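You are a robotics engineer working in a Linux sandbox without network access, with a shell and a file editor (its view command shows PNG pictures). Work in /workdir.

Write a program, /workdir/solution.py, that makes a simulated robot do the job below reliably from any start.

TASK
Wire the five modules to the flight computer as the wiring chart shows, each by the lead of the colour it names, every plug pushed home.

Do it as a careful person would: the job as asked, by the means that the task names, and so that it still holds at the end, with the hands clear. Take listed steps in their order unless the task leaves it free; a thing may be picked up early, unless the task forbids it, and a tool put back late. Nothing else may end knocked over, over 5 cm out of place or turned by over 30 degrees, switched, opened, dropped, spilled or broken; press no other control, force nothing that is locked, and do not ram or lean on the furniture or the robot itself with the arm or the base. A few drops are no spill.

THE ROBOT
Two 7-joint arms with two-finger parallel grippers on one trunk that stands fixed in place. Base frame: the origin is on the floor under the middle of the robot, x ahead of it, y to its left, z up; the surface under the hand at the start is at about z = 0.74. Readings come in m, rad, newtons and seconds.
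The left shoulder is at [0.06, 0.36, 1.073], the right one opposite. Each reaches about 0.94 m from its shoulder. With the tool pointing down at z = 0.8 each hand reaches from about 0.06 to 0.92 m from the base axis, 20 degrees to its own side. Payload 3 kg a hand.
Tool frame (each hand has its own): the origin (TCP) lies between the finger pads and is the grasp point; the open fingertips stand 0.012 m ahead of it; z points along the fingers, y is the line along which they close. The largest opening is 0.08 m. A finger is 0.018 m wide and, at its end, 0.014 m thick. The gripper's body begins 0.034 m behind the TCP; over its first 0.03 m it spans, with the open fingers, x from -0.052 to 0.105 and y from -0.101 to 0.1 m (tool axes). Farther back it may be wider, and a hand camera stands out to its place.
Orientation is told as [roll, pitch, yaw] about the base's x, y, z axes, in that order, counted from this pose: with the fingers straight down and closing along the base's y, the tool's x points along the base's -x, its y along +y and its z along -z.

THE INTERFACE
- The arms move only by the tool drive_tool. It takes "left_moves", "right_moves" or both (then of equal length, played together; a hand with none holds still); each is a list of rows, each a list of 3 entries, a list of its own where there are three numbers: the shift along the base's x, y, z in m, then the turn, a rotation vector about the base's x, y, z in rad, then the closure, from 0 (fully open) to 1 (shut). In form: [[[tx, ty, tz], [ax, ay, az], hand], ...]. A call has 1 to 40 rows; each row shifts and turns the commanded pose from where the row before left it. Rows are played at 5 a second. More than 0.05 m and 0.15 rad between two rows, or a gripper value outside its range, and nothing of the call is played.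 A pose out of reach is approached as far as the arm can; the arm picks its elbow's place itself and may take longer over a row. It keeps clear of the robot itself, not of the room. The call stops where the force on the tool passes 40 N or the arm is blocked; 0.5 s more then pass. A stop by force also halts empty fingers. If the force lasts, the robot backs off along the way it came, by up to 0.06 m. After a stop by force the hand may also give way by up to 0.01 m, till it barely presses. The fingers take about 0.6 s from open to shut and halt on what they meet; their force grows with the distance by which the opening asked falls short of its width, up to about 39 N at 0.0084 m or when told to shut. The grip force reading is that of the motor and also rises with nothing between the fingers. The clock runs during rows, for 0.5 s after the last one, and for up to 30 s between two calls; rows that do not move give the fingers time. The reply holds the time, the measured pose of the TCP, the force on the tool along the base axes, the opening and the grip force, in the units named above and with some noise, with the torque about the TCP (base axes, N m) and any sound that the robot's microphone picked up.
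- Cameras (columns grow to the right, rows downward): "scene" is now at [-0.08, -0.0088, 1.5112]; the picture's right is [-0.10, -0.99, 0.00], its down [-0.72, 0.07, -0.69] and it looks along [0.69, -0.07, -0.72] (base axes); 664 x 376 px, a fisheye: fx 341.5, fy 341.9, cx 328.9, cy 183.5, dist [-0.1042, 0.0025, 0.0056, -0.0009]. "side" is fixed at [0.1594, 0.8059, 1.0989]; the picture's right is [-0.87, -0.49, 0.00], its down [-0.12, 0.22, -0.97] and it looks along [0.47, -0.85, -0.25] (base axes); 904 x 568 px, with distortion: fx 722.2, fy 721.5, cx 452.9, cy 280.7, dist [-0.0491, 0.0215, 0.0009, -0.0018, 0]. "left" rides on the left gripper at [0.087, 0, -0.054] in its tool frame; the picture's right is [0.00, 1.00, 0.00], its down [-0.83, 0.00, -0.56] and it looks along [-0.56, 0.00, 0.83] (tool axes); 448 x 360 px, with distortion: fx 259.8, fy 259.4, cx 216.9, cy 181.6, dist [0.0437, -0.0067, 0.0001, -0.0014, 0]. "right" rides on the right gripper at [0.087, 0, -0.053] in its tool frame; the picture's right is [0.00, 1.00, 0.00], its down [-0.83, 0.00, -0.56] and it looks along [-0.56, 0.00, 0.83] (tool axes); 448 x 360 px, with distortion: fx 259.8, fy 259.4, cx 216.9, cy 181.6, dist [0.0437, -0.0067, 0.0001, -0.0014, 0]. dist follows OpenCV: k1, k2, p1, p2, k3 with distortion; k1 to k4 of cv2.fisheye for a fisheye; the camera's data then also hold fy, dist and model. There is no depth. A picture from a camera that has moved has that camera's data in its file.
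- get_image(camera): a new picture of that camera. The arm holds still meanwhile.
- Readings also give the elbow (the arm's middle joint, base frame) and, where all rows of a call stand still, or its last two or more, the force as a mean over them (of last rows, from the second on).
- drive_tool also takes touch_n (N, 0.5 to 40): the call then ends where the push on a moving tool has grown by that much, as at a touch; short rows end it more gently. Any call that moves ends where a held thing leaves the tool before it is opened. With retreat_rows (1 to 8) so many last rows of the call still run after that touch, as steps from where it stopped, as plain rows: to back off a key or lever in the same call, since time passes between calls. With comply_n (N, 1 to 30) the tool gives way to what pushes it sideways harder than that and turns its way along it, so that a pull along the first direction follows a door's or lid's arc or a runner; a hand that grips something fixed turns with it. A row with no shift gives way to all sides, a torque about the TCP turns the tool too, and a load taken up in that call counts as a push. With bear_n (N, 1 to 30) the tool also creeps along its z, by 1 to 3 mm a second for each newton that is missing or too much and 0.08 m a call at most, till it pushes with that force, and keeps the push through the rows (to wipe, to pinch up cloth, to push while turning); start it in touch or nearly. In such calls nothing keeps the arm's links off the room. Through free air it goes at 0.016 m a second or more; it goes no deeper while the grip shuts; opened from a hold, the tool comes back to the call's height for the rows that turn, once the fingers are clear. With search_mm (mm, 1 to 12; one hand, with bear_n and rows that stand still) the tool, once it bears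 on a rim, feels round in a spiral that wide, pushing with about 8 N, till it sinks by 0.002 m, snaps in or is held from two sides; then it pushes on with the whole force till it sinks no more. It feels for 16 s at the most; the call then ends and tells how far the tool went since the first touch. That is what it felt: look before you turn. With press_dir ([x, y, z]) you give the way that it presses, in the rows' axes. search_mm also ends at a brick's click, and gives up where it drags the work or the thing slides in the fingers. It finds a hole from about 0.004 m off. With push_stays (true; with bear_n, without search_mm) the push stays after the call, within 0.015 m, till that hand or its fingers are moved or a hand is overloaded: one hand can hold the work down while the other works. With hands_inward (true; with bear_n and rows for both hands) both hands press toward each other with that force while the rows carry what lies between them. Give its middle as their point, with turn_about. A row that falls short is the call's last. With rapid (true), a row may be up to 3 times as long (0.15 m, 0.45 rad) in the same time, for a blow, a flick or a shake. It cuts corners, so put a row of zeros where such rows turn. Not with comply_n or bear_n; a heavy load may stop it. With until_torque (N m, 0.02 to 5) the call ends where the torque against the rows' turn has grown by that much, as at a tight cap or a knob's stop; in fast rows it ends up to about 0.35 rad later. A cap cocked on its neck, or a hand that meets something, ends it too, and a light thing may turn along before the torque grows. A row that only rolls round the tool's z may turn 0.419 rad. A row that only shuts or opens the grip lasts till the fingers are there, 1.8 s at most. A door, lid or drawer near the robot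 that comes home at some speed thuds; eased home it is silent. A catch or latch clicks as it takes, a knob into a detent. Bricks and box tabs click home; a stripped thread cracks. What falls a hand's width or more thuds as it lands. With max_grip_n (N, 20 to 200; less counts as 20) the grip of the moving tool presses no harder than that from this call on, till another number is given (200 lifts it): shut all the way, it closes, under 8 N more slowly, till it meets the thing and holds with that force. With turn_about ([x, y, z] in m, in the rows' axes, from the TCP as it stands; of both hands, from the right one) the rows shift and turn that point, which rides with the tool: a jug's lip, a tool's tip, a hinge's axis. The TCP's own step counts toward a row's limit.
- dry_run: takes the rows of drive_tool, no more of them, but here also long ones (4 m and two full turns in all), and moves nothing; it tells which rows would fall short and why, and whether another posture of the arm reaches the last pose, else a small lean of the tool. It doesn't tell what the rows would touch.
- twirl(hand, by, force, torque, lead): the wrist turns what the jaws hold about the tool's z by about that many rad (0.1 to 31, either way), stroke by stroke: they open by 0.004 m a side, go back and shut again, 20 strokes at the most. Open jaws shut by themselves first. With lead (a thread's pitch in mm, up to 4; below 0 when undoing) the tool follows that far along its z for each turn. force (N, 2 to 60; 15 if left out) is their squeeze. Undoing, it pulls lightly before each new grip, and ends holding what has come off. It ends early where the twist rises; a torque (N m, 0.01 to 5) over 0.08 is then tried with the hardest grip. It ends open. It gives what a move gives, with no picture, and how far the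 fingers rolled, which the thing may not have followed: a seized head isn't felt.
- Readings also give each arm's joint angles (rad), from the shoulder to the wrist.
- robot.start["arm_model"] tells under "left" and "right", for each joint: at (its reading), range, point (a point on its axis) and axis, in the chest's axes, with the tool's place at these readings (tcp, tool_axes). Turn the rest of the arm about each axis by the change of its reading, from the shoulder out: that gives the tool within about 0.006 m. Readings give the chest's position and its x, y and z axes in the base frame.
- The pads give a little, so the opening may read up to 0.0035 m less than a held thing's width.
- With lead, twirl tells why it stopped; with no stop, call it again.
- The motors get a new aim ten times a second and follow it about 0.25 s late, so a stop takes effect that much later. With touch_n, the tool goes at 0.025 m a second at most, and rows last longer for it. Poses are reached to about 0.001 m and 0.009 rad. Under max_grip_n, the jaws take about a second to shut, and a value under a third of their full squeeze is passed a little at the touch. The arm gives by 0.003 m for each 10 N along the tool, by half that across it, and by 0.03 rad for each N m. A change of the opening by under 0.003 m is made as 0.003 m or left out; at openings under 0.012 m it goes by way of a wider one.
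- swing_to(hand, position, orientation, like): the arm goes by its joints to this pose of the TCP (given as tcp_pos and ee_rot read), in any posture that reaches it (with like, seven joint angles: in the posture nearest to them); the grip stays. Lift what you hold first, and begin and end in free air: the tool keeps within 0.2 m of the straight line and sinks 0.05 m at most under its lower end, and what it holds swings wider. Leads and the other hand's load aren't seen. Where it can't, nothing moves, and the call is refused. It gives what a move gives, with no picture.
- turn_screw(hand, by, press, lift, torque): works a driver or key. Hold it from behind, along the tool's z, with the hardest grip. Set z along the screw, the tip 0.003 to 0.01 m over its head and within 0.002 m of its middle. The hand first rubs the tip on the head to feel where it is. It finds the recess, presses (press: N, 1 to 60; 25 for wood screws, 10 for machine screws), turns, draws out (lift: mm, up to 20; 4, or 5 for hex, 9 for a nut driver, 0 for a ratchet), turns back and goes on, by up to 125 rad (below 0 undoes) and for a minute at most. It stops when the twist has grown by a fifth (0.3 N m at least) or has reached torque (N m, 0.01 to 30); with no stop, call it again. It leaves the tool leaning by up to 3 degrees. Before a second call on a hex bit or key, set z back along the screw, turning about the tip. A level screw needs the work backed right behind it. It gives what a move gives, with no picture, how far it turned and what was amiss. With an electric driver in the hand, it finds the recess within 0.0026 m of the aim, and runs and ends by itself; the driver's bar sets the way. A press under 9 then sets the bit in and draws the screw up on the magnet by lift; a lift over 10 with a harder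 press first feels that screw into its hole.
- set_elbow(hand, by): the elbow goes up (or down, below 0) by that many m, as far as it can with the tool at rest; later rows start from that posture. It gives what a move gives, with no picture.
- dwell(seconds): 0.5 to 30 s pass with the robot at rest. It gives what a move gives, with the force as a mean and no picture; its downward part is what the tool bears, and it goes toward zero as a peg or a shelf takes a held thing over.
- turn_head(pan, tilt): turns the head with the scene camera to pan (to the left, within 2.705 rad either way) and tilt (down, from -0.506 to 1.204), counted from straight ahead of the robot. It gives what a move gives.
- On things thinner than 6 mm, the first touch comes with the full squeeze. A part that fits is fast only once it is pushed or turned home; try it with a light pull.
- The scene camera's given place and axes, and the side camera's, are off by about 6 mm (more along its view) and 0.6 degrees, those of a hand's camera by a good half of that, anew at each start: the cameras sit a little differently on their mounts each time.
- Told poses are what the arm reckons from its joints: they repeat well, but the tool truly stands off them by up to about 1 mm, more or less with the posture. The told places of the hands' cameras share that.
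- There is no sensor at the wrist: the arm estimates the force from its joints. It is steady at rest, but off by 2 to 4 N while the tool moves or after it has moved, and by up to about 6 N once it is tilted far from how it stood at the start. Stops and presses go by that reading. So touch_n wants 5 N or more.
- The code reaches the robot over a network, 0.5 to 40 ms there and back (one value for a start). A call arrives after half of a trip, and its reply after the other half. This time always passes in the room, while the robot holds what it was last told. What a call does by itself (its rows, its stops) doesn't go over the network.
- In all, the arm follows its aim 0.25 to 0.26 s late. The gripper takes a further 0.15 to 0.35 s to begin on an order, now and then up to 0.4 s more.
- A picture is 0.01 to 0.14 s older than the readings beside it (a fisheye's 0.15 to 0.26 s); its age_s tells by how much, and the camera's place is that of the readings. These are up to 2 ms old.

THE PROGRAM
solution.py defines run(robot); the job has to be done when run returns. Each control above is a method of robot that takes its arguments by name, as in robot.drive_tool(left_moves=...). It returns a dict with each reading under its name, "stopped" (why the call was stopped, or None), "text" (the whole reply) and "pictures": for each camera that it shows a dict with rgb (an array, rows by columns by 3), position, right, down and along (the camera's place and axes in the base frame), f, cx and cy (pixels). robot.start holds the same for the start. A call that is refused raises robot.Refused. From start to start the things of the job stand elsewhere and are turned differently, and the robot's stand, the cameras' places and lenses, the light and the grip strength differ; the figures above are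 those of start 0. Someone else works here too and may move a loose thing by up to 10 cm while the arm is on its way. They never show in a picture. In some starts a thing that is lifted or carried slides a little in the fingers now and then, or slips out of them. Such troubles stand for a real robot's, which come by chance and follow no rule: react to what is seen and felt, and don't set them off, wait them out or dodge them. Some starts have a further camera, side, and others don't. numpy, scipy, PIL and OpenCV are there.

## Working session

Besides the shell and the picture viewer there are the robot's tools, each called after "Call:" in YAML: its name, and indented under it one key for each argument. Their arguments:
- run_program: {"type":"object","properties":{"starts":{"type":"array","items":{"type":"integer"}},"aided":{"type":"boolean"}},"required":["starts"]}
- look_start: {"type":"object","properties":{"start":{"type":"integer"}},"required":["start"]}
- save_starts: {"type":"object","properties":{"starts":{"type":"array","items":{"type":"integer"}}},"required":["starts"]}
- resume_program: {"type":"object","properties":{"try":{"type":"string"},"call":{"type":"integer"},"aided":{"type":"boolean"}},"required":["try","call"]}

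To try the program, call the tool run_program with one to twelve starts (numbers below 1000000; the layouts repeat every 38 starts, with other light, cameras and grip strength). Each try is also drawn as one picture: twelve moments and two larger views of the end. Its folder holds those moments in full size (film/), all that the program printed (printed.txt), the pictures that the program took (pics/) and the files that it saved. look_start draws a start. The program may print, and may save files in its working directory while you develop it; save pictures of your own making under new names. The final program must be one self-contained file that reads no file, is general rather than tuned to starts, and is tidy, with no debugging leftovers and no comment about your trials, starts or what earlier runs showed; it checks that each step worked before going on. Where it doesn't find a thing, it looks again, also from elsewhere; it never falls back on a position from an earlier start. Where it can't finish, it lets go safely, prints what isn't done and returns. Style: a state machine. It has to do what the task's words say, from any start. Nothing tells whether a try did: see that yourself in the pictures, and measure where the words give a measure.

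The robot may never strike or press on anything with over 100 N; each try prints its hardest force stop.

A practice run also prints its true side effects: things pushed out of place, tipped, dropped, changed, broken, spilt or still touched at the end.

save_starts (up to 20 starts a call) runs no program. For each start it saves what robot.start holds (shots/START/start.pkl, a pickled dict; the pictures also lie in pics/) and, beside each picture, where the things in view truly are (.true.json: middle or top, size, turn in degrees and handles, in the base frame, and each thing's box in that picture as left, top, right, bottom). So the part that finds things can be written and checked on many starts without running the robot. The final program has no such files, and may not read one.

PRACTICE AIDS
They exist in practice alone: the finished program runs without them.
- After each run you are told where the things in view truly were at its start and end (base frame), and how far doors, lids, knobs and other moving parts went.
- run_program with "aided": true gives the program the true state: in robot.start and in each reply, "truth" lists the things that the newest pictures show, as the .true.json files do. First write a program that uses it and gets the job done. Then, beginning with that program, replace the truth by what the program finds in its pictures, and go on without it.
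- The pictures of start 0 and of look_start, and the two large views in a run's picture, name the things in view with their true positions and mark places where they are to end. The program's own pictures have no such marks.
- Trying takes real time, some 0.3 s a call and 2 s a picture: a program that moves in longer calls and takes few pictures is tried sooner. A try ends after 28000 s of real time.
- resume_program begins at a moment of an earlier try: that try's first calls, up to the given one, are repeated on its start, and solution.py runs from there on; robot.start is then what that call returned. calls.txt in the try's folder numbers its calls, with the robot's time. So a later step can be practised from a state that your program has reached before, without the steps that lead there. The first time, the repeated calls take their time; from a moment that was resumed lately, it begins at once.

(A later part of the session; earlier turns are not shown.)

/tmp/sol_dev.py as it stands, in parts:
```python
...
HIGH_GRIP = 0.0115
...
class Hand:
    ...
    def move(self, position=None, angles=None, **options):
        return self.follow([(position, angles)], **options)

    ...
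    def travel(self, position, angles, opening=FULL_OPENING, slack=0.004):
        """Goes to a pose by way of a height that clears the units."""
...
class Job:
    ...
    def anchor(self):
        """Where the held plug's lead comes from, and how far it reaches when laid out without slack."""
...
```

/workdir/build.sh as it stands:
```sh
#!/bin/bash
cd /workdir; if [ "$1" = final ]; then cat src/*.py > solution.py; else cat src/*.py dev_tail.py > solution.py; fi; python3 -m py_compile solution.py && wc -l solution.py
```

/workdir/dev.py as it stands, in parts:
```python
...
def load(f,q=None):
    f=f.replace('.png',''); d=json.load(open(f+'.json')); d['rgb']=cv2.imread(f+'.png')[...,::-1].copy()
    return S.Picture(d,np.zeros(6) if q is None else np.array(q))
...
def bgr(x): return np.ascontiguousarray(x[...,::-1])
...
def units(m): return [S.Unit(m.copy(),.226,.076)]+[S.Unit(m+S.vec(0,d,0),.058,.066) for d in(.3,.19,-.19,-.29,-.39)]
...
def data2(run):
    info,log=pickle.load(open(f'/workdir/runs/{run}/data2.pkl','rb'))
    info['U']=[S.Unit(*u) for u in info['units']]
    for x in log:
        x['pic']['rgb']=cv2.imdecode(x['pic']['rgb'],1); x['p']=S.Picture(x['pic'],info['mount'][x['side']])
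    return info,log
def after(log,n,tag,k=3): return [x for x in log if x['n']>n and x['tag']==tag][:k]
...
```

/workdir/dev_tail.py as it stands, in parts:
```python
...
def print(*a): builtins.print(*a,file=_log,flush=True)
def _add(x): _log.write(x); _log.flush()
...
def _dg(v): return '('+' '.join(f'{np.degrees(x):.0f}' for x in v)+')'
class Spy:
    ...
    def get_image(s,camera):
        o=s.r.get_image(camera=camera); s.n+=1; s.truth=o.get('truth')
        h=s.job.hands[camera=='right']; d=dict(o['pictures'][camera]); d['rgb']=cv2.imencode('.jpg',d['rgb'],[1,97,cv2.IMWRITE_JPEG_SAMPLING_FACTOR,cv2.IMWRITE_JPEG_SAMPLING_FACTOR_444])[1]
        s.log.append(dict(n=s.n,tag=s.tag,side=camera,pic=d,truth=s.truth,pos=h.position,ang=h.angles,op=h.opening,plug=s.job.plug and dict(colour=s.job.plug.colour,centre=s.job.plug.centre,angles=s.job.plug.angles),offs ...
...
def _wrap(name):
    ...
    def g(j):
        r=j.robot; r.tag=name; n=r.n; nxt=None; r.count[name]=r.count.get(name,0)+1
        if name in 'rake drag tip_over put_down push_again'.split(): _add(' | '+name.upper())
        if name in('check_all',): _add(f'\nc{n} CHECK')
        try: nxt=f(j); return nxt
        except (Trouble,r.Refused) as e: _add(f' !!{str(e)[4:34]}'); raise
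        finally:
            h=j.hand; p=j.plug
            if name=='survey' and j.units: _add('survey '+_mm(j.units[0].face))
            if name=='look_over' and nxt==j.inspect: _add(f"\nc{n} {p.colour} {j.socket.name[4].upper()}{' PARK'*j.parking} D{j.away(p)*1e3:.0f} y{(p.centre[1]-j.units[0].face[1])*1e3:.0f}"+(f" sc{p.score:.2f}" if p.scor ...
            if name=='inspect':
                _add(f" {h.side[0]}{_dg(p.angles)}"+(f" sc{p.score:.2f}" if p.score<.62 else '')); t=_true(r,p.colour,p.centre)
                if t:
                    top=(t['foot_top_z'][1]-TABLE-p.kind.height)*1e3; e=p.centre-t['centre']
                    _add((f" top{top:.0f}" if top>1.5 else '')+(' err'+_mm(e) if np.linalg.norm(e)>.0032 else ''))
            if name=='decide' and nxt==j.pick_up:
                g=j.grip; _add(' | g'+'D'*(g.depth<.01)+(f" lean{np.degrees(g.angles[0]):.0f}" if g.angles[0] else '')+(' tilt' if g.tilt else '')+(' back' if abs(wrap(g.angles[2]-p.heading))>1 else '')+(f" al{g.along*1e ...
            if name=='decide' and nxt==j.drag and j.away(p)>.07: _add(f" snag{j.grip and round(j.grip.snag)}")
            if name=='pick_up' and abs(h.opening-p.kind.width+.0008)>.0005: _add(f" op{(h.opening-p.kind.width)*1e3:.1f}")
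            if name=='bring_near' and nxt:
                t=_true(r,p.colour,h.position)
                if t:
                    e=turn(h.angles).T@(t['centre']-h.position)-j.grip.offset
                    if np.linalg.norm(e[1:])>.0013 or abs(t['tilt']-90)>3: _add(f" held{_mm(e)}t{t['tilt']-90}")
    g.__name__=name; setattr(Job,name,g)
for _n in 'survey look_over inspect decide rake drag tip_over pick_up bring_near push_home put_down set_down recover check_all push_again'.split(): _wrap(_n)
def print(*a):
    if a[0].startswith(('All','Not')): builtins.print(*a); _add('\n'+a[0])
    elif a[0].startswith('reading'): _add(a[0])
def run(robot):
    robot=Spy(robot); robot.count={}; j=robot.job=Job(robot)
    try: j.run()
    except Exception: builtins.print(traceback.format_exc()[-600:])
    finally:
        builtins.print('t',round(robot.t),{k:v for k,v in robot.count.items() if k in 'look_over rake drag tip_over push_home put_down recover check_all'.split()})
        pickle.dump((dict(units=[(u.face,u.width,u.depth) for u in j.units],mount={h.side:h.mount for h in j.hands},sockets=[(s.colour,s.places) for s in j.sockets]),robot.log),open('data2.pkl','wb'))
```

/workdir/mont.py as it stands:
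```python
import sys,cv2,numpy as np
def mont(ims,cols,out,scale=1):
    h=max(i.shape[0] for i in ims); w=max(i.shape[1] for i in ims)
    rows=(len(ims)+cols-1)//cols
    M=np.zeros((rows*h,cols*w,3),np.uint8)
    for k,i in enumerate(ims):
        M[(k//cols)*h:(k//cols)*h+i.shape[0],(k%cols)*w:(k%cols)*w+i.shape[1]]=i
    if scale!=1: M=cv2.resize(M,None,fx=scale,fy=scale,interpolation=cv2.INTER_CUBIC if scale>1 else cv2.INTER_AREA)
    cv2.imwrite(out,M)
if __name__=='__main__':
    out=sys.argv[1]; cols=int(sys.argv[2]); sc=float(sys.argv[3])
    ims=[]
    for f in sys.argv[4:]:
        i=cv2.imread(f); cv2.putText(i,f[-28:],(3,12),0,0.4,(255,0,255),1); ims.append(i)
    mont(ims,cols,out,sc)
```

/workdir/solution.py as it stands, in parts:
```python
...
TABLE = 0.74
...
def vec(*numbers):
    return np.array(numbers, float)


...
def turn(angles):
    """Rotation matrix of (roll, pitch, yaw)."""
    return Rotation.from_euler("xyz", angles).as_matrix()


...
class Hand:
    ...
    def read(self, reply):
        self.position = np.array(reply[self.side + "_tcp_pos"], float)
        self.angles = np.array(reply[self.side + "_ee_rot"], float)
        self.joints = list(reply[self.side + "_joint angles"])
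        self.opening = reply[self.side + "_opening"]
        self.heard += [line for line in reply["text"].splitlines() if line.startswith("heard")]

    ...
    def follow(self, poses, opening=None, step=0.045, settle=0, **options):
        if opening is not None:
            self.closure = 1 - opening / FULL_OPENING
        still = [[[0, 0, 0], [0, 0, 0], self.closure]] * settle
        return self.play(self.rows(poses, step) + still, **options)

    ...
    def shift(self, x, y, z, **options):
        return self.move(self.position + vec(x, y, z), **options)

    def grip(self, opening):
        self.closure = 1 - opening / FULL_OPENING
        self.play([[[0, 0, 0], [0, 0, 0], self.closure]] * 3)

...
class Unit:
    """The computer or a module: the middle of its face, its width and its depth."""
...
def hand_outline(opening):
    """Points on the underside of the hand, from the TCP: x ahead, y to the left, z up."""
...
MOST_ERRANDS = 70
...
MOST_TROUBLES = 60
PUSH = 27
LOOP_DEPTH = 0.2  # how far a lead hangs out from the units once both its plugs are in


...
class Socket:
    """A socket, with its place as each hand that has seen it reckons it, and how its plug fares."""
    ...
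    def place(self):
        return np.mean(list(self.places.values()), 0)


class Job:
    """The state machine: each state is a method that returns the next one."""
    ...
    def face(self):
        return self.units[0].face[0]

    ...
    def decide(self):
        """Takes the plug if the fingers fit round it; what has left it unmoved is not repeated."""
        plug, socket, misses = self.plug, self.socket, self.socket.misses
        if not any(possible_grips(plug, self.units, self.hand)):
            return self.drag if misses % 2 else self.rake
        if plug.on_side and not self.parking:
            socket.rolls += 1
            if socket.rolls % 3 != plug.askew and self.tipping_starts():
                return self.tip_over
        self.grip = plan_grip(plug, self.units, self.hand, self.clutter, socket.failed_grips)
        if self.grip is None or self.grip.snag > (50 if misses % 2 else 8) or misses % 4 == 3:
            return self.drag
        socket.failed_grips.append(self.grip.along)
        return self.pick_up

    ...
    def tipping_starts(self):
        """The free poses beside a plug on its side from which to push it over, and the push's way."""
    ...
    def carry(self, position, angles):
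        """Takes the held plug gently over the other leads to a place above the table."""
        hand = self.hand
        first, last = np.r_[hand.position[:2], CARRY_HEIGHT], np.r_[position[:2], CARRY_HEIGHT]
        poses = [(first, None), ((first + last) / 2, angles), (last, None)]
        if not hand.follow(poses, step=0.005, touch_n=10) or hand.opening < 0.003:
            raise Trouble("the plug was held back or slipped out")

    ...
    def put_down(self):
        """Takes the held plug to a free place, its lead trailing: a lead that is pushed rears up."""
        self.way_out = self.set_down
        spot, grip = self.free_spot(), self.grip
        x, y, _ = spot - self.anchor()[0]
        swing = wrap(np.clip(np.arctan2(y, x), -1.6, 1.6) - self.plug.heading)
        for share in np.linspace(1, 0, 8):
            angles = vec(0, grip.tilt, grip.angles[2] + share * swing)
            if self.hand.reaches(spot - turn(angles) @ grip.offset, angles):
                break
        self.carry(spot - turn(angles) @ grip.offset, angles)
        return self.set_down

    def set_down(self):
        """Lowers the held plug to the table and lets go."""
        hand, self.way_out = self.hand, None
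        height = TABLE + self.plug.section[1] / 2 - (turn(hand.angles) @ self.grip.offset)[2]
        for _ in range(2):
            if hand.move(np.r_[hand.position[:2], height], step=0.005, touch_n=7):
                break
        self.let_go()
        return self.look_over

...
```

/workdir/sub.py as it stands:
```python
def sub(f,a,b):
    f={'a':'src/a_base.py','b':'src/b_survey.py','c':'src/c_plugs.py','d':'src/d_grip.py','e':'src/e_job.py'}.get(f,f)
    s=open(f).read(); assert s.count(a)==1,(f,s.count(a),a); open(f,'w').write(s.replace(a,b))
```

View /tmp/a.png

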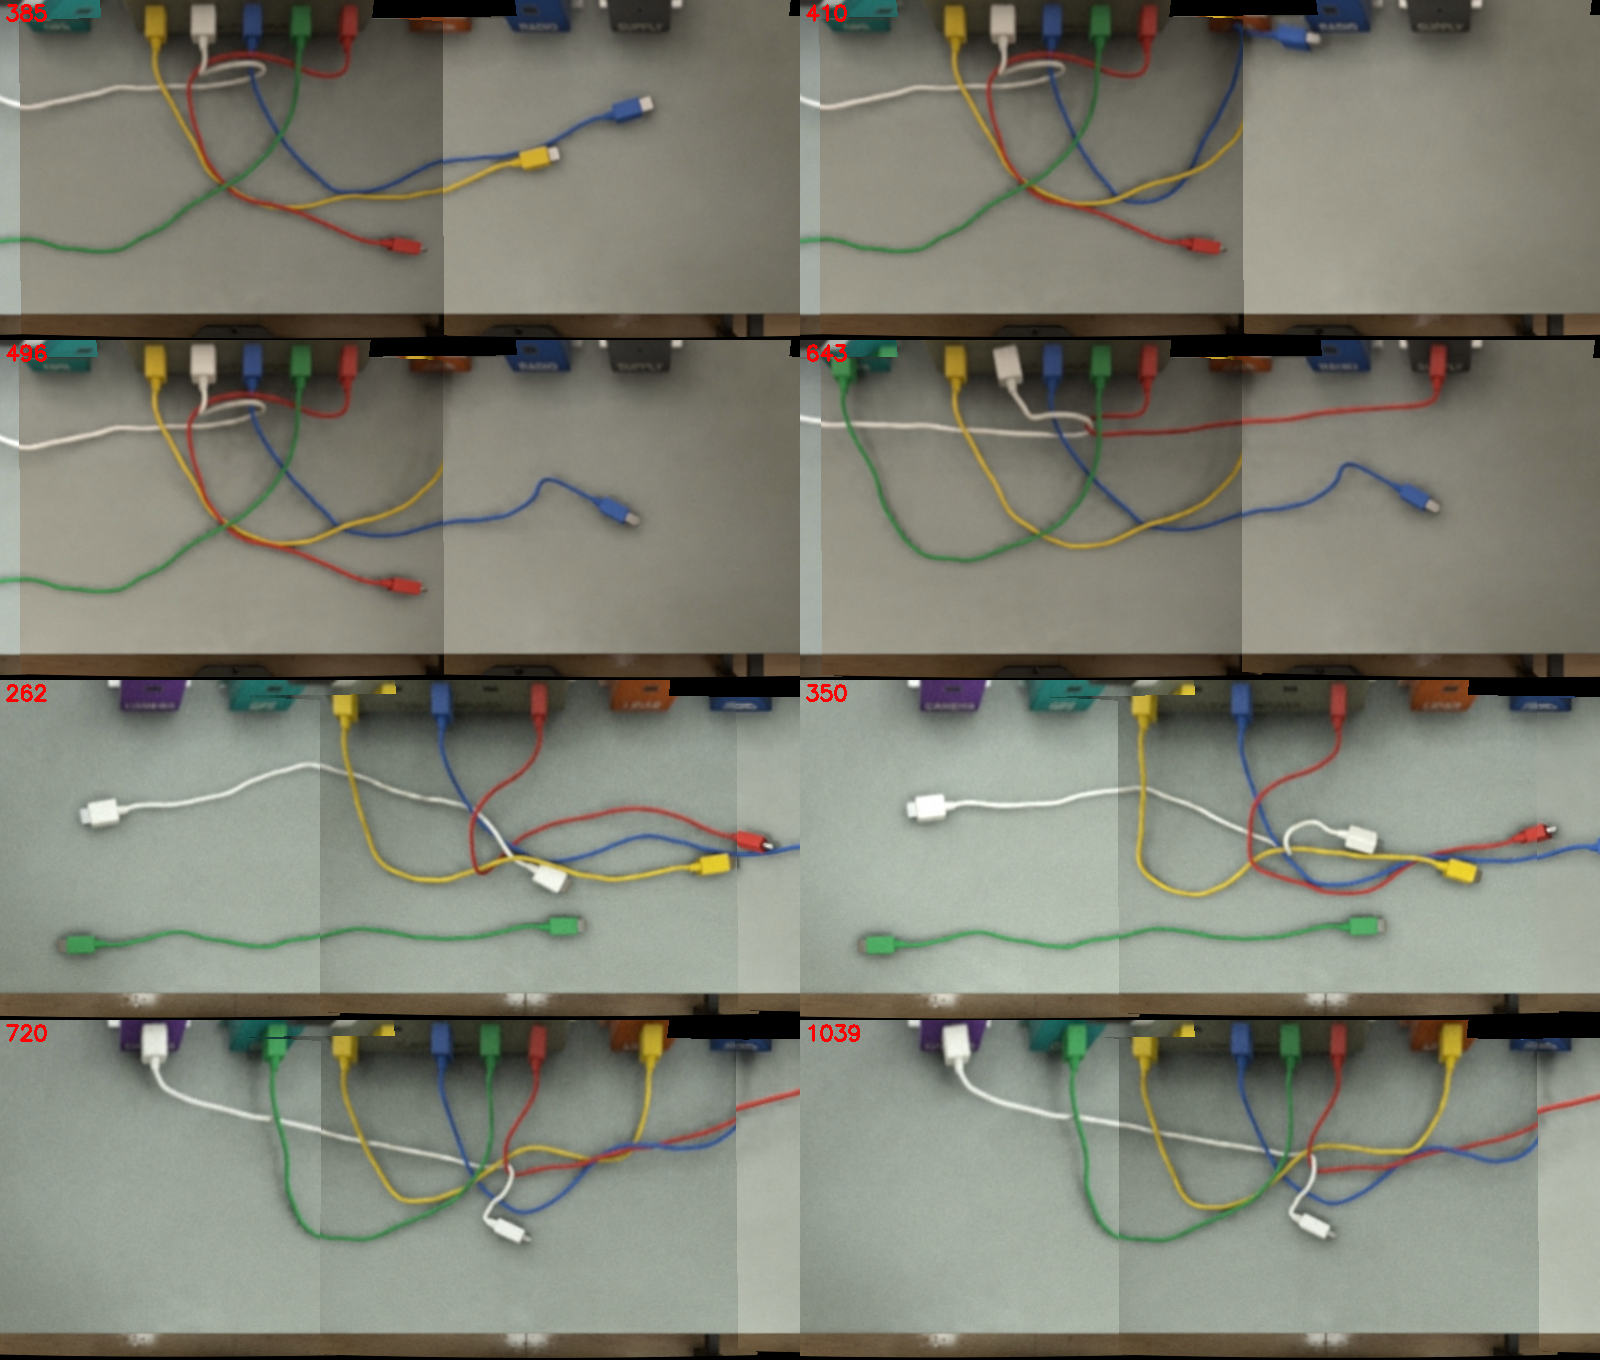

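```bash
cd /workdir
cat > exp.py <<'E'
"""exp.py RUN N 'python code defining experiment(j)': builds a solution.py that continues a try from call N."""
import sys,pickle,subprocess,numpy as np
run,n,code=sys.argv[1],int(sys.argv[2]),sys.argv[3]
subprocess.run('./build.sh >/dev/null',shell=True)
info,log=pickle.load(open(f'runs/{run}/data2.pkl','rb'))
T=[t for x in [x for x in log if x['n']>n and x['tag']=='look_over'][:3] for t in x['truth']]
so=[]
for c,p in info['sockets']:
    pl=np.mean(list(p.values()),0)
    so.append((c,{k:v.tolist() for k,v in p.items()},any(t['name']==c+' plug' and np.linalg.norm(np.array(t['centre'])-pl+(.014,0,0))<.006 for t in T)))
s=open('solution.py').read()
s+=f'''
def _setup(j):
    j.units=[Unit(vec(*f),w,d) for f,w,d in {[(u[0].tolist(),u[1],u[2]) for u in info['units']]}]
    for h in j.hands: h.mount=vec(*{ {k:v.tolist() for k,v in info['mount'].items()} }[h.side]); h.first_joints=[0.11,-0.34,0.129,2.386,0.049,1.094,0.209] if h.side=='left' else [0.176,-0.311,0.141,2.442,0.051,1.009,0.284]
    for c,p,f in {so}:
        j.sockets.append(Socket('',c,{{k:vec(*v) for k,v in p.items()}},f)); k=j.sockets[-1]; k.name='the computer' if abs(k.place[1]-j.units[0].face[1])<.12 else 'its module'
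    experiment(j); return j.look_over
Job.survey=_setup
{code}
_run=run
def run(robot):
    _run(robot); builtins.print(open('log.txt').read()[-1500:])
'''
open('solution.py','w').write(s)
E
python3 - <<'E'
from sub import sub
sub('e','''    def set_down(self):
        """Lowers the held plug to the table and lets go."""
''','''    def roll_off(self):
        """Leans the hand over with a plug that it holds on edge, and lets it roll flat."""
        hand, self.way_out = self.hand, None
        lean, lift = ROLLS[self.socket.rolls % len(ROLLS)]
        angles = vec(lean, 0, hand.angles[2])
        position = hand.position + (turn(hand.angles) - turn(angles)) @ self.grip.offset
        position[2] = TABLE + lift - (hand_outline(0.03) @ turn(angles).T)[:, 2].min()
        hand.follow([(np.r_[position[:2], hand.position[2]], angles), (position, None)], step=0.005, touch_n=10)
        hand.grip(0.045)
        hand.shift(0, 0, 0.04)
        return self.look_over

    def set_down(self):
        """Lowers the held plug to the table and lets go."""
''')
sub('e','''        self.carry(spot - turn(angles) @ grip.offset, angles)
        return self.set_down
''','''        self.carry(spot - turn(angles) @ grip.offset, angles)
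        return self.roll_off if self.plug.on_side else self.set_down
''')
sub('e','''            if socket.rolls % 3 != plug.askew and self.tipping_starts():
                return self.tip_over
''','')
sub('e','PUSH = 27\n','PUSH = 27\nROLLS = ((0, 0.03), (0.7, 0.003), (-0.7, 0.003))\n')
s=open('dev_tail.py').read()
s=s.replace("'rake drag tip_over put_down push_again'","'rake drag tip_over put_down push_again roll_off'").replace("put_down set_down recover check_all push_again'.split(): _wrap","put_down set_down roll_off recover check_all push_again'.split(): _wrap").replace("'look_over rake drag tip_over push_home","'look_over rake drag roll_off tip_over push_home")
open('dev_tail.py','w').write(s)
E
cat > e1.py <<'E'
def experiment(j):
    global ROLLS,MOST_ERRANDS
    ROLLS=VARIANTS[-1:]+VARIANTS[:-1]; MOST_ERRANDS=len(VARIANTS)+1
    ch=j.choose; j.choose=lambda es:(next(e for e in es if e[0].colour==COL),False)
    j.check_all=lambda:None
    de=j.decide
    j.decide=lambda: de if j.plug.on_side or j.plug.askew else None
E
python3 exp.py 026_start12 496 "COL='blue'; VARIANTS=((0,.025),(0,.025),(.7,.003),(-.7,.003),(0,.045))
$(cat e1.py)"; python3 -c "import ast;ast.parse(open('solution.py').read())"; sed -n 494,499p runs/026_start12/calls.txt
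```

```text
494 918.6 s drive_tool
495 920.1 s drive_tool
496 921.4 s drive_tool
497 922.3 s drive_tool
498 926.0 s drive_tool
499 927.9 s swing_to
```

Call:
resume_program:
  try: "026_start12"
  call: 496
  aided: true

```text
start 12: the program ran to its end; ended at 1162 s after 125 calls; force stops 1, the hardest at 40 N; side effects: none; picture: runs/027_start12/film.png
truly, at the start (base frame, m): white lead middle [0.607, 0.022, 0.743]; white plug middle [0.654, 0.259, 0.746], turned -11.0 degrees; white plug middle [0.561, -0.214, 0.746], turned 169.0 degrees; green lead middle [0.467, 0.058, 0.743]; green plug middle [0.482, 0.297, 0.746], turned -4.0 degrees; green plug middle [0.451, -0.183, 0.746], turned 176.0 degrees; yellow lead middle [0.531, -0.068, 0.743]; yellow plug middle [0.504, 0.171, 0.746], turned 7.0 degrees; yellow plug middle [0.558, -0.306, 0.746], turned -173.0 degrees; blue lead middle [0.644, -0.174, 0.743]; blue plug middle [0.64, 0.069, 0.747], turned 1.0 degrees; blue plug middle [0.647, -0.416, 0.747], turned -179.0 degrees; red lead middle [0.469, -0.193, 0.743]; red plug middle [0.498, 0.046, 0.746], turned -7.0 degrees; red plug middle [0.439, -0.432, 0.746], turned 173.0 degrees; wiring chart middle [0.851, -0.018, 0.885], turned -89.0 degrees
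truly, at the end (base frame, m): white lead middle [0.626, 0.108, 0.756]; white plug middle [0.67, 0.285, 0.774], turned -90.0 degrees; white plug middle [0.67, 0.029, 0.775], turned -90.0 degrees; green lead middle [0.516, 0.082, 0.75]; green plug middle [0.481, 0.306, 0.746], turned -10.0 degrees; green plug middle [0.67, -0.059, 0.774], turned -90.0 degrees; yellow lead middle [0.564, -0.068, 0.755]; yellow plug middle [0.67, 0.073, 0.774], turned -90.0 degrees; yellow plug middle [0.67, -0.205, 0.774], turned -90.0 degrees; blue lead middle [0.57, -0.174, 0.752]; blue plug middle [0.672, -0.015, 0.774], turned -90.0 degrees; blue plug middle [0.554, -0.375, 0.748], turned -32.0 degrees; red lead middle [0.569, -0.032, 0.758]; red plug middle [0.671, -0.102, 0.774], turned -92.0 degrees; red plug middle [0.469, -0.168, 0.746], turned 170.0 degrees
Not done: the red lead is not plugged into its module; the blue lead is not plugged into its module; the green lead is not plugged into its module
t 1162 {'look_over': 7, 'put_down': 6, 'roll_off': 6}

c0 blue M D141 y-364 r(-88 1 -117) | gD op-1.5 | PUT_DOWN | ROLL_OFF ~
c21 blue M D131 y-358 r(-87 0 -135) | gD op-1.5 | PUT_DOWN | ROLL_OFF ~
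c42 blue M D127 y-347 r(-86 -0 -137) | gD op-1.8 | PUT_DOWN | ROLL_OFF ~
c63 blue M D135 y-362 r(-88 1 -128) | gD op-1.8 | PUT_DOWN | ROLL_OFF <the force on the tool z51.7> ~
c84 blue M D150 y-347 r(-86 0 -141) | gD op-1.5 | PUT_DOWN | ROLL_OFF ~
c105 blue M D143 y-358 r(-86 -0 -139) | gD op-1.5 | PUT_DOWN | ROLL_OFF
Not done: the red lead is not plugged into its module; the blue lead is not plugged into its module; the green lead is not plugged into its module
```

```bash
cd /workdir; python3 - <<E
from dev import *
info,log=data2('027_start12')
rows=[]
for n in (0,63,105):
    xs=after(log,n,'inspect'); rows.append(np.hstack([bgr(x['p'].rgb) for x in xs]))
cv2.imwrite('/tmp/a.png',np.vstack(rows))
print([t for t in xs[0]['truth'] if t['name']=='blue lead'])
E
ls runs/027_start12/film
```

```text
[{'name': 'blue lead', 'centre': [0.568, -0.176, 0.752], 'corners': [[0.559, -0.358, 0.748], [0.559, -0.358, 0.748], [0.649, -0.015, 0.773], [0.609, -0.025, 0.765]], 'top_z': 0.773}]
00_0s.png
01_36s.png
02_84s.png
03_124s.png
04_180s.png
05_255s.png
06_410s.png
07_571s.png
08_715s.png
09_837s.png
10_1037s.png
11_1162s.png
```

View /tmp/a.png

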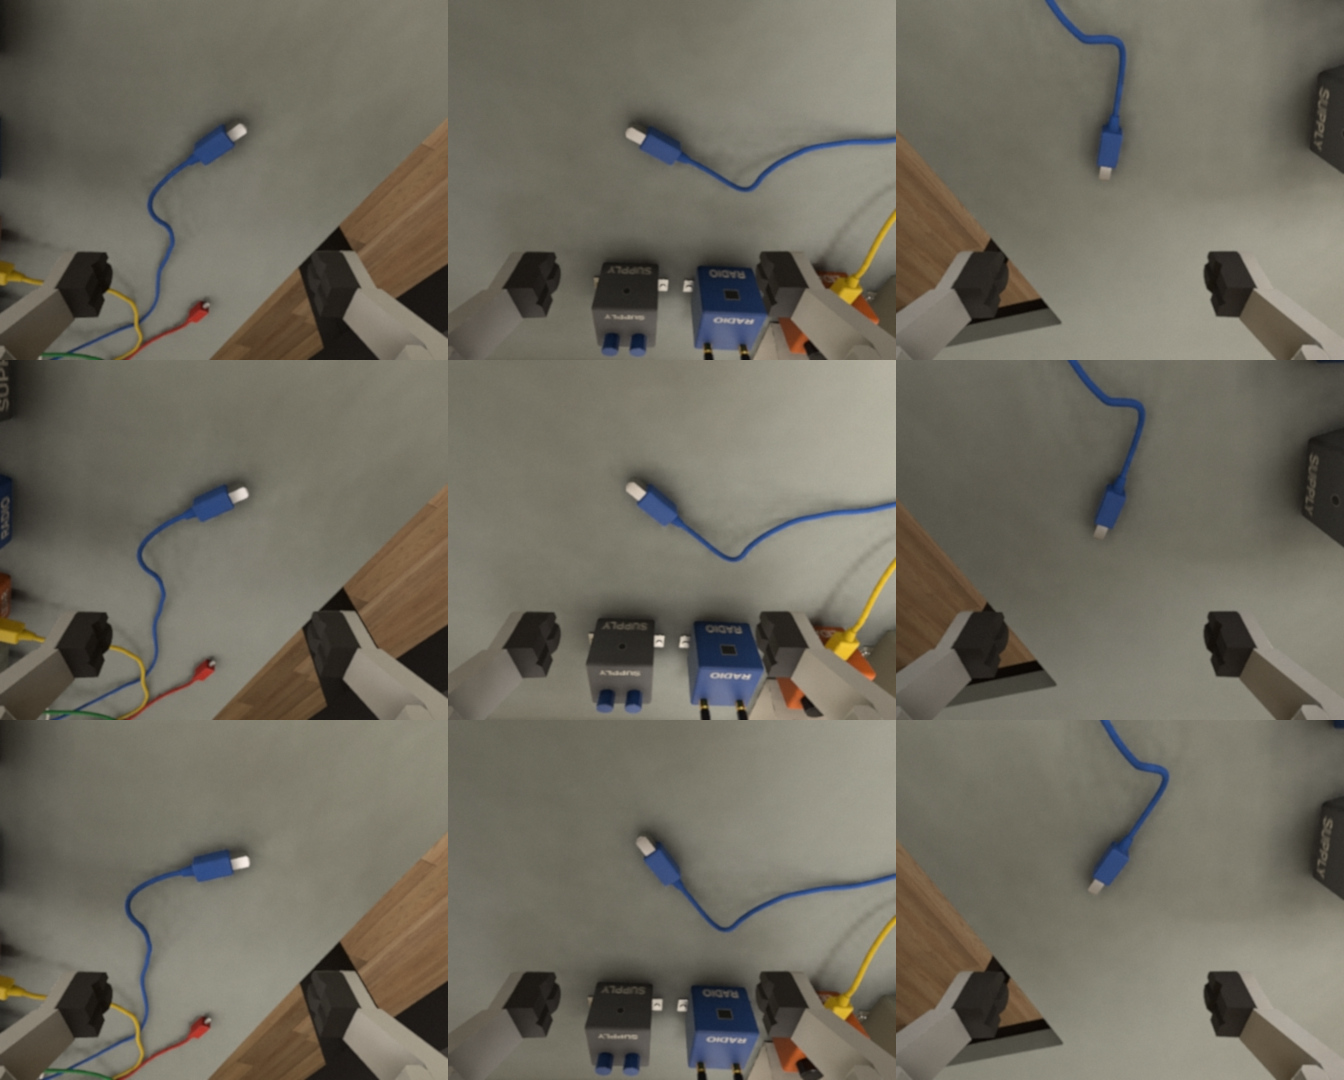

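```bash
cd /workdir; cat > e2.py <<'E'
def experiment(j):
    ch=j.choose; j.choose=lambda es:(next(e for e in es if e[0].colour=='blue'),False)
    def snap(name):
        r=j.robot.r
        a=r.get_image(camera='left')['pictures']['left']['rgb']; b=r.get_image(camera='right')['pictures']['right']['rgb']
        cv2.imwrite(f'x_{name}.png',np.hstack([a,b])[...,::-1])
    def trial():
        h=j.hand; L=j.hands[0]; an=j.anchor()[0]; p=h.position.copy()
        L.travel(vec(p[0]-.17,p[1]+.2,TABLE+.12),(0,-.9,-.55),slack=.1)
        snap('0')
        d=(p-an)*(1,1,0); d/=np.linalg.norm(d); yaw=np.arctan2(d[1],d[0])
        q=an+d*.35; q[2]=TABLE+.13
        h.move(q,(0,0,yaw),step=.01); snap('1')
        for k,r in enumerate((1.3,-1.3,0)):
            h.move(q,(r,0,yaw),step=.01); snap(f'2{k}')
        for k,s in enumerate((.39,.41)):
            q=an+d*s; q[2]=TABLE+.03; h.move(q,(0,0,yaw),step=.005,touch_n=6); snap(f'3{k}'); _add(f' {np.linalg.norm((h.position-an)[:2]):.3f}')
        j.set_down(); snap('4'); return None
    j.put_down=trial
E
python3 exp.py 026_start12 496 "$(cat e2.py)"
```

```text
(no output)
```

Call:
resume_program:
  try: "026_start12"
  call: 496
  aided: true

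```text
start 12: the program ran to its end; ended at 981 s after 43 calls; force stops 0; side effects: none; picture: runs/028_start12/film.png
truly, at the start (base frame, m): white lead middle [0.607, 0.022, 0.743]; white plug middle [0.654, 0.259, 0.746], turned -11.0 degrees; white plug middle [0.561, -0.214, 0.746], turned 169.0 degrees; green lead middle [0.467, 0.058, 0.743]; green plug middle [0.482, 0.297, 0.746], turned -4.0 degrees; green plug middle [0.451, -0.183, 0.746], turned 176.0 degrees; yellow lead middle [0.531, -0.068, 0.743]; yellow plug middle [0.504, 0.171, 0.746], turned 7.0 degrees; yellow plug middle [0.558, -0.306, 0.746], turned -173.0 degrees; blue lead middle [0.644, -0.174, 0.743]; blue plug middle [0.64, 0.069, 0.747], turned 1.0 degrees; blue plug middle [0.647, -0.416, 0.747], turned -179.0 degrees; red lead middle [0.469, -0.193, 0.743]; red plug middle [0.498, 0.046, 0.746], turned -7.0 degrees; red plug middle [0.439, -0.432, 0.746], turned 173.0 degrees; wiring chart middle [0.851, -0.018, 0.885], turned -89.0 degrees
truly, at the end (base frame, m): white lead middle [0.626, 0.108, 0.756]; white plug middle [0.67, 0.285, 0.774], turned -90.0 degrees; white plug middle [0.67, 0.029, 0.775], turned -90.0 degrees; green lead middle [0.516, 0.082, 0.751]; green plug middle [0.481, 0.306, 0.746], turned -10.0 degrees; green plug middle [0.67, -0.059, 0.774], turned -90.0 degrees; yellow lead middle [0.564, -0.068, 0.754]; yellow plug middle [0.67, 0.073, 0.774], turned -90.0 degrees; yellow plug middle [0.67, -0.205, 0.774], turned -90.0 degrees; blue lead middle [0.572, -0.191, 0.752]; blue plug middle [0.672, -0.015, 0.774], turned -90.0 degrees; blue plug middle [0.539, -0.405, 0.748], turned 109.0 degrees; red lead middle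 [0.569, -0.032, 0.758]; red plug middle [0.671, -0.102, 0.774], turned -92.0 degrees; red plug middle [0.469, -0.168, 0.746], turned 170.0 degrees; pack leaflet middle [0.768, -0.34, 0.516], turned -90.0 degrees
Not done: the red lead is not plugged into its module; the blue lead is not plugged into its module; the green lead is not plugged into its module
t 981 {'look_over': 1}

c0 blue M D141 y-364 r(-88 1 -117) | gD op-1.5 0.391 0.410
Not done: the red lead is not plugged into its module; the blue lead is not plugged into its module; the green lead is not plugged into its module
```

```bash
cd /workdir; python3 - <<E
import cv2,glob,numpy as np
I=[cv2.imread(f) for f in sorted(glob.glob('runs/028_start12/x_*.png'))]
while len(I)%2: I.append(I[0]*0)
cv2.imwrite('/tmp/a.png',np.vstack([np.hstack(I[i:i+2]) for i in range(0,len(I),2)]))
E
```

```text
(no output)
```

View /tmp/a.png

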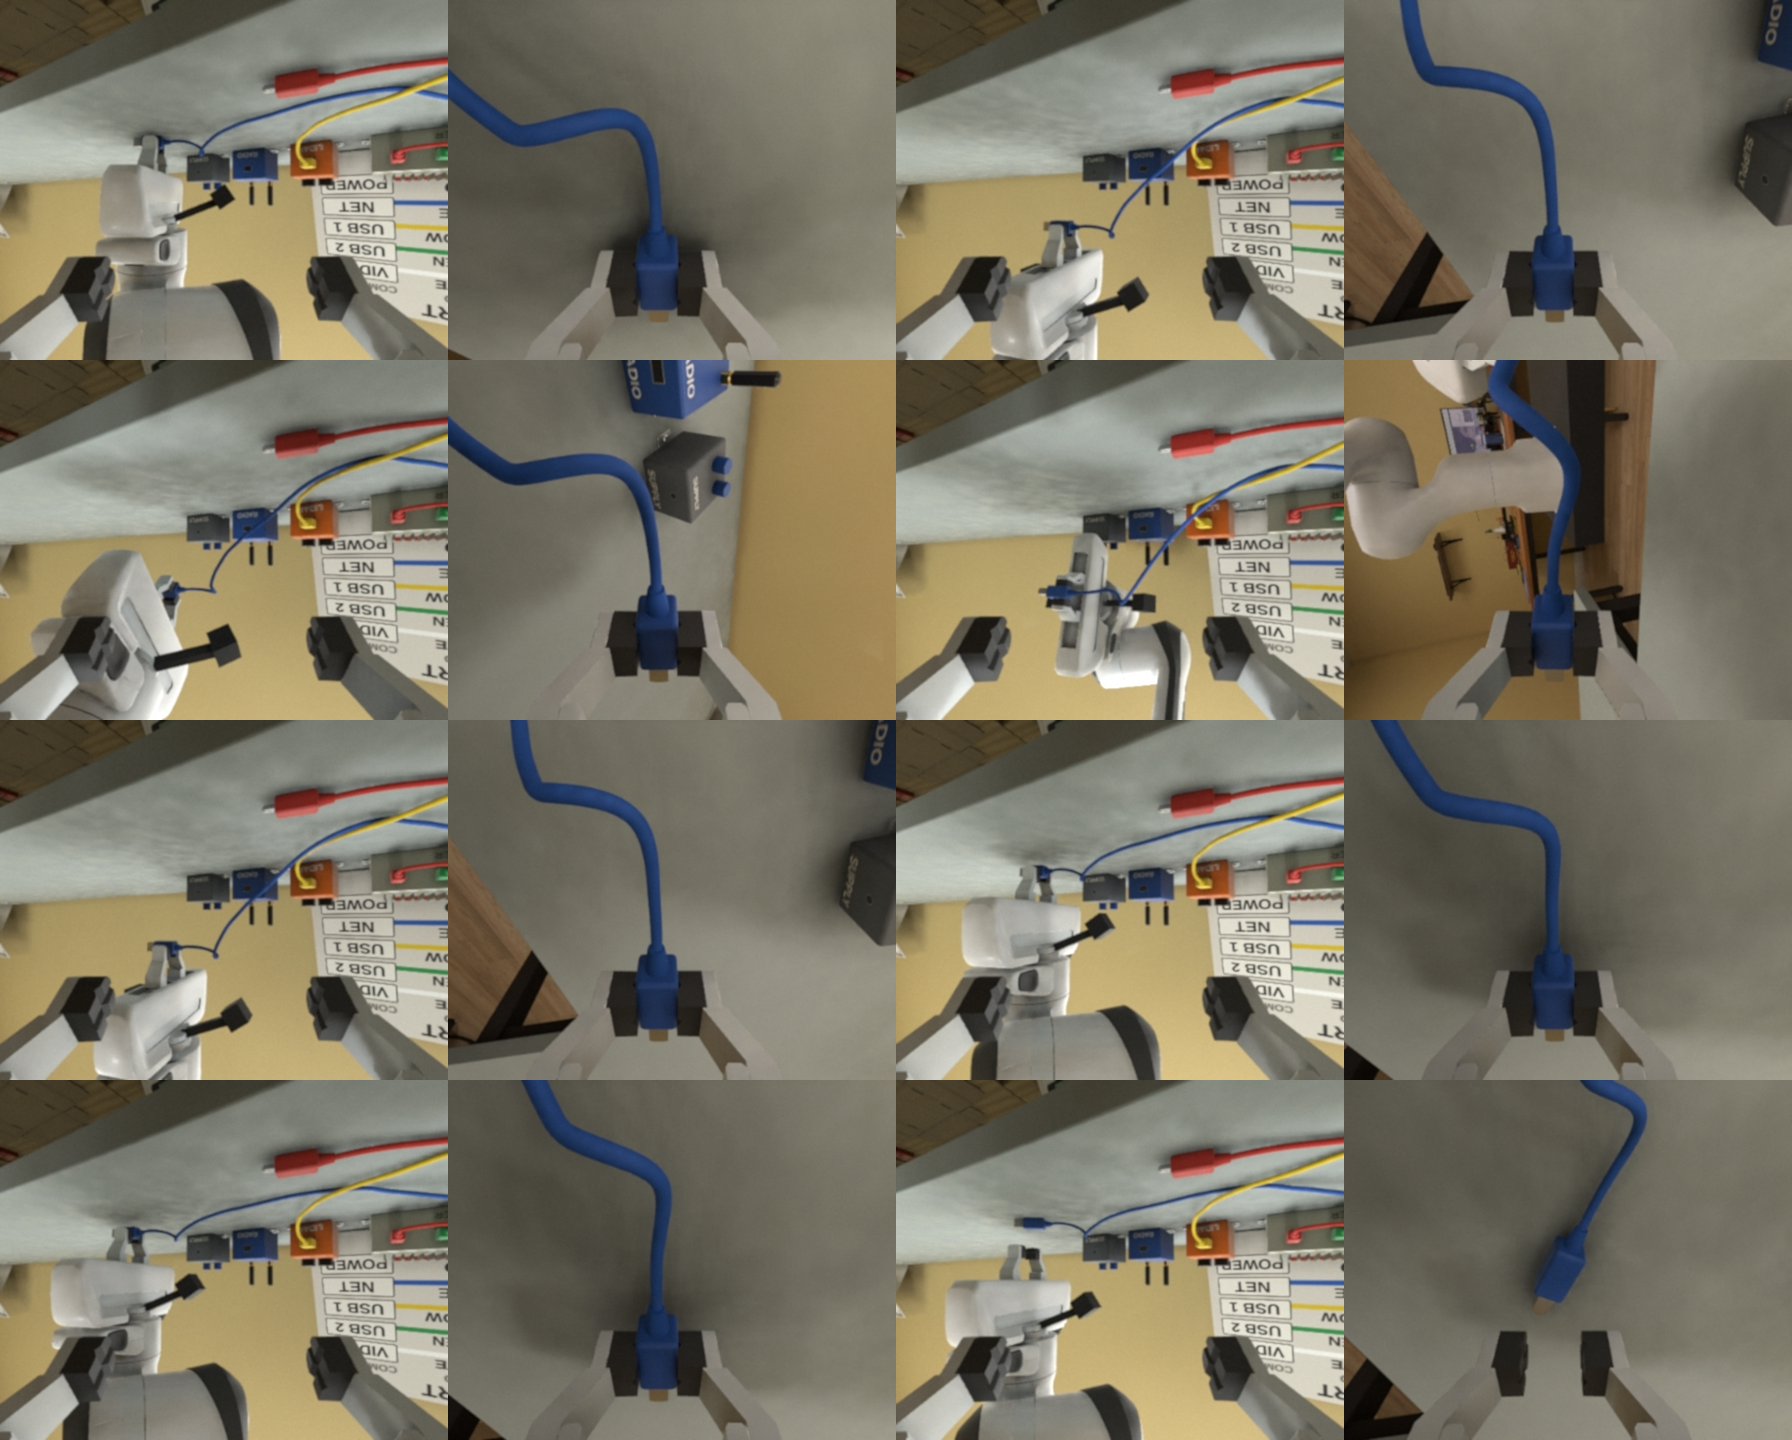

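```bash
cd /workdir; cat > e2.py <<'E'
def experiment(j):
    ch=j.choose; j.choose=lambda es:(next(e for e in es if e[0].colour=='blue'),False)
    def snap(name):
        r=j.robot.r
        a=r.get_image(camera='left')['pictures']['left']['rgb'][::-1,::-1]; b=r.get_image(camera='right')['pictures']['right']['rgb']
        cv2.imwrite(f'x_{name}.png',np.hstack([a,b])[...,::-1]); f=r.dwell(seconds=.5); _add(f" {name}F{np.round(f['right_contact_force'],1)}")
    def trial():
        h=j.hand; L=j.hands[0]; an=j.anchor()[0]; p=h.position.copy()
        L.travel(vec(p[0]-.22,p[1]+.15,TABLE+.14),(0,-1.1,-.3),slack=.1)
        d=(p-an)*(1,1,0); d/=np.linalg.norm(d); yaw=np.arctan2(d[1],d[0])
        def at(s,z): q=an+d*s; q[2]=TABLE+z; return q
        h.move(at(.36,.13),(0,0,yaw),step=.01)
        h.move(None,(-1.9,0,yaw),step=.01); snap('1'); _add(_dg(h.angles))
        h.move(None,(-1.57,0,yaw),step=.01)
        for k,s in enumerate((.41,.43,.445)):
            ok=h.move(at(s,.115),(-1.57,0,yaw),step=.003,touch_n=6); snap(f'2{k}'); _add(f' {np.linalg.norm((h.position-an)[:2]):.3f}')
            if not ok: break
        h.move(at(.38,.115),step=.01); snap('3')
        h.move(None,(0,0,yaw)); snap('4')
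        h.move(at(.39,.05),step=.01)
        j.set_down(); snap('5'); return None
    j.put_down=trial
E
python3 exp.py 026_start12 496 "$(cat e2.py)"; cat > xs.py <<E
import cv2,glob,numpy as np,sys
I=[cv2.resize(cv2.imread(f),None,fx=.75,fy=.75,interpolation=cv2.INTER_AREA) for f in sorted(glob.glob(sorted(glob.glob('runs/*'))[-1]+'/x_*.png'))]
while len(I)%2: I.append(I[0]*0)
cv2.imwrite('/tmp/a.png',np.vstack([np.hstack(I[i:i+2]) for i in range(0,len(I),2)]))
E
```

```text
(no output)
```

Call:
resume_program:
  try: "026_start12"
  call: 496
  aided: true

```text
start 12: the program ran to its end; ended at 992 s after 51 calls; force stops 0; side effects: none; picture: runs/029_start12/film.png
truly, at the start (base frame, m): white lead middle [0.607, 0.022, 0.743]; white plug middle [0.654, 0.259, 0.746], turned -11.0 degrees; white plug middle [0.561, -0.214, 0.746], turned 169.0 degrees; green lead middle [0.467, 0.058, 0.743]; green plug middle [0.482, 0.297, 0.746], turned -4.0 degrees; green plug middle [0.451, -0.183, 0.746], turned 176.0 degrees; yellow lead middle [0.531, -0.068, 0.743]; yellow plug middle [0.504, 0.171, 0.746], turned 7.0 degrees; yellow plug middle [0.558, -0.306, 0.746], turned -173.0 degrees; blue lead middle [0.644, -0.174, 0.743]; blue plug middle [0.64, 0.069, 0.747], turned 1.0 degrees; blue plug middle [0.647, -0.416, 0.747], turned -179.0 degrees; red lead middle [0.469, -0.193, 0.743]; red plug middle [0.498, 0.046, 0.746], turned -7.0 degrees; red plug middle [0.439, -0.432, 0.746], turned 173.0 degrees; wiring chart middle [0.851, -0.018, 0.885], turned -89.0 degrees
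truly, at the end (base frame, m): white lead middle [0.627, 0.108, 0.756]; white plug middle [0.67, 0.285, 0.774], turned -90.0 degrees; white plug middle [0.67, 0.029, 0.775], turned -90.0 degrees; green lead middle [0.518, 0.081, 0.75]; green plug middle [0.481, 0.306, 0.746], turned -10.0 degrees; green plug middle [0.67, -0.059, 0.774], turned -90.0 degrees; yellow lead middle [0.564, -0.068, 0.755]; yellow plug middle [0.67, 0.073, 0.774], turned -90.0 degrees; yellow plug middle [0.67, -0.205, 0.774], turned -90.0 degrees; blue lead middle [0.554, -0.177, 0.752]; blue plug middle [0.672, -0.015, 0.774], turned -89.0 degrees; blue plug middle [0.541, -0.4, 0.748], turned 161.0 degrees; red lead middle [0.569, -0.031, 0.758]; red plug middle [0.671, -0.102, 0.774], turned -92.0 degrees; red plug middle [0.469, -0.166, 0.746], turned 170.0 degrees
Not done: the red lead is not plugged into its module; the blue lead is not plugged into its module; the green lead is not plugged into its module
t 991 {'look_over': 1}

c0 blue M D141 y-364 r(-88 1 -117) | gD op-1.5 <the arm was blocked (hz134.2> 1F[-1.4 -2.8  1.2](-98 0 -102) 20F[-0.6 -1.   2.2] 0.409 21F[-0.2 -1.   2.2] 0.430 22F[-0.5  1.7  1.1] 0.444 3F[-0.2 -2.3  1.9] 4F[0.8 0.6 0.6] 5F[1.  0.1 0.7]
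Not done: the red lead is not plugged into its module; the blue lead is not plugged into its module; the green lead is not plugged into its module
```

```bash
cd /workdir; python3 xs.py
```

```text
(no output)
```

View /tmp/a.png

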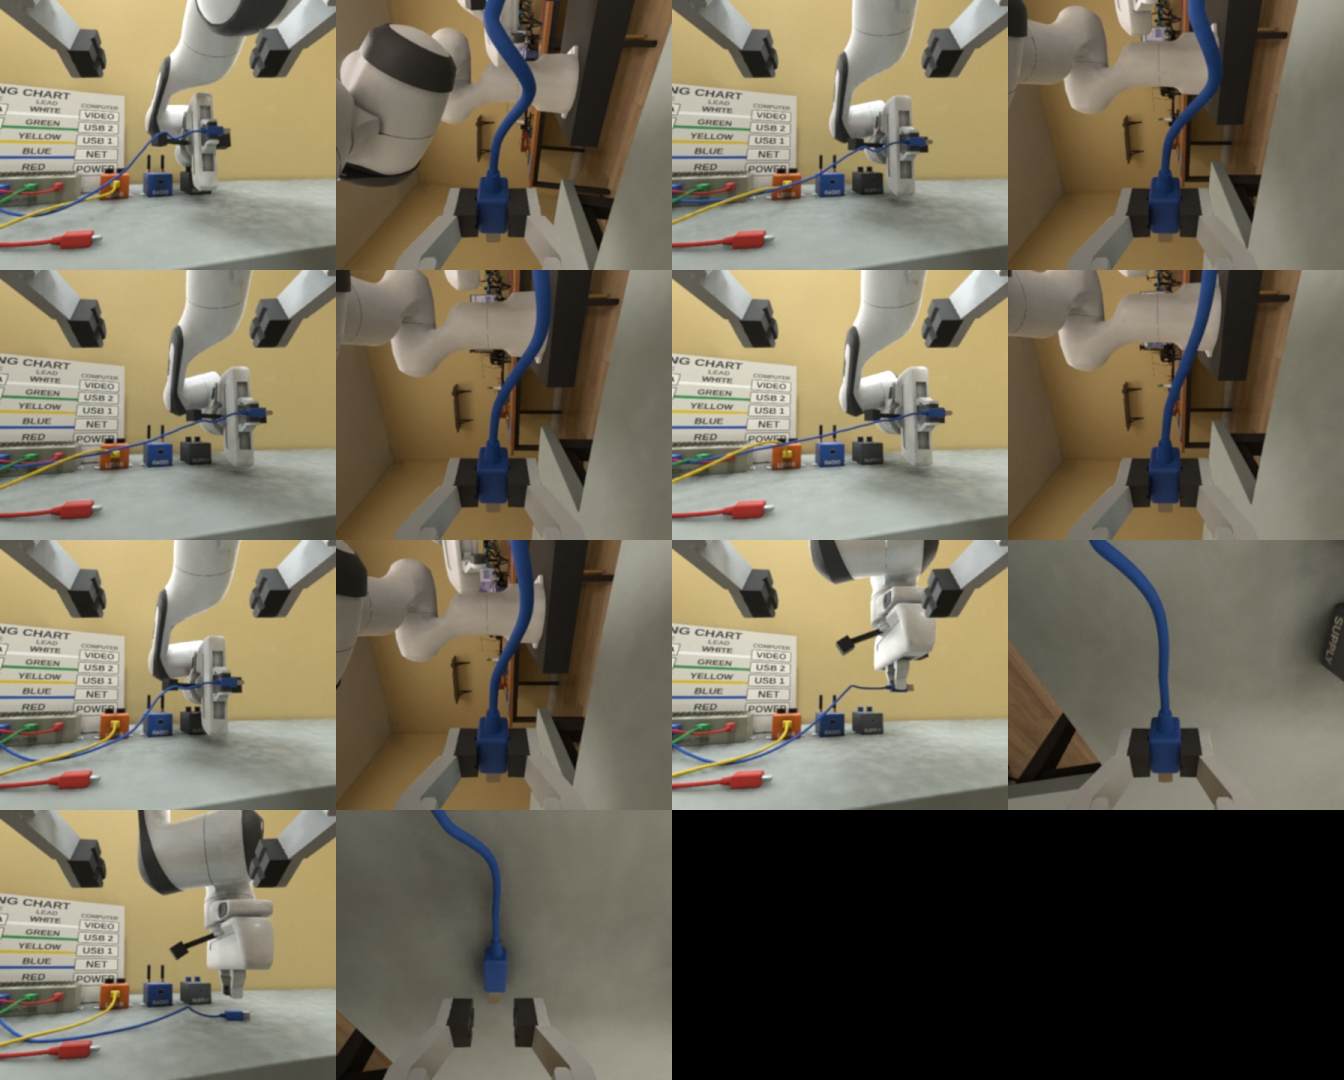

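```bash
cd /workdir
cat > e2.py <<'E'
DEEP_GRIP=.012; HIGH_GRIP=.013
def experiment(j):
    global MOST_ERRANDS
    MOST_ERRANDS=len(V)+1; j.check_all=lambda:None
    ch=j.choose; j.choose=lambda es:(next(e for e in es if e[0].colour=='blue'),False)
    de=j.decide; j.decide=lambda: de if V and (j.plug.on_side or j.plug.askew) else None
    def snap(name):
        b=j.robot.r.get_image(camera='right')['pictures']['right']['rgb']; cv2.imwrite(f'x_{j.errands}{name}.png',b[...,::-1])
    def trial():
        h=j.hand; an=j.anchor()[0]; p=h.position.copy(); lean=V.pop(0)
        d=vec(-.15,-.35,0); d/=np.linalg.norm(d); yaw=np.arctan2(d[1],d[0])
        def at(s,z): q=an+d*s; q[2]=TABLE+z; return q
        h.move(at(.39,.09),(0,0,yaw),step=.01)
        A=vec(lean,0,yaw); z=.004-(hand_outline(0.04)@turn(A).T)[:,2].min(); _add(f' lean{lean} z{z:.3f}')
        h.follow([(at(.39,.09),A),(at(.39,z),None)],step=.01); snap('a')
        h.grip(.04); snap('b')
        h.move(h.position+turn(A)@vec(0,0,.04)); snap('c')
        h.shift(0,0,.03)
        return j.look_over
    j.put_down=trial
E
python3 exp.py 026_start12 496 "V=[-1.05,-1.05,-1.3]
$(cat e2.py)"; sed -i 's/while len(I)%2.*/N=3 if I[0].shape[1]<400 else 2\nwhile len(I)%N: I.append(I[0]*0)/; s/I\[i:i+2\]/I[i:i+N]/; s/len(I),2)/len(I),N)/' xs.py
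```

```text
(no output)
```

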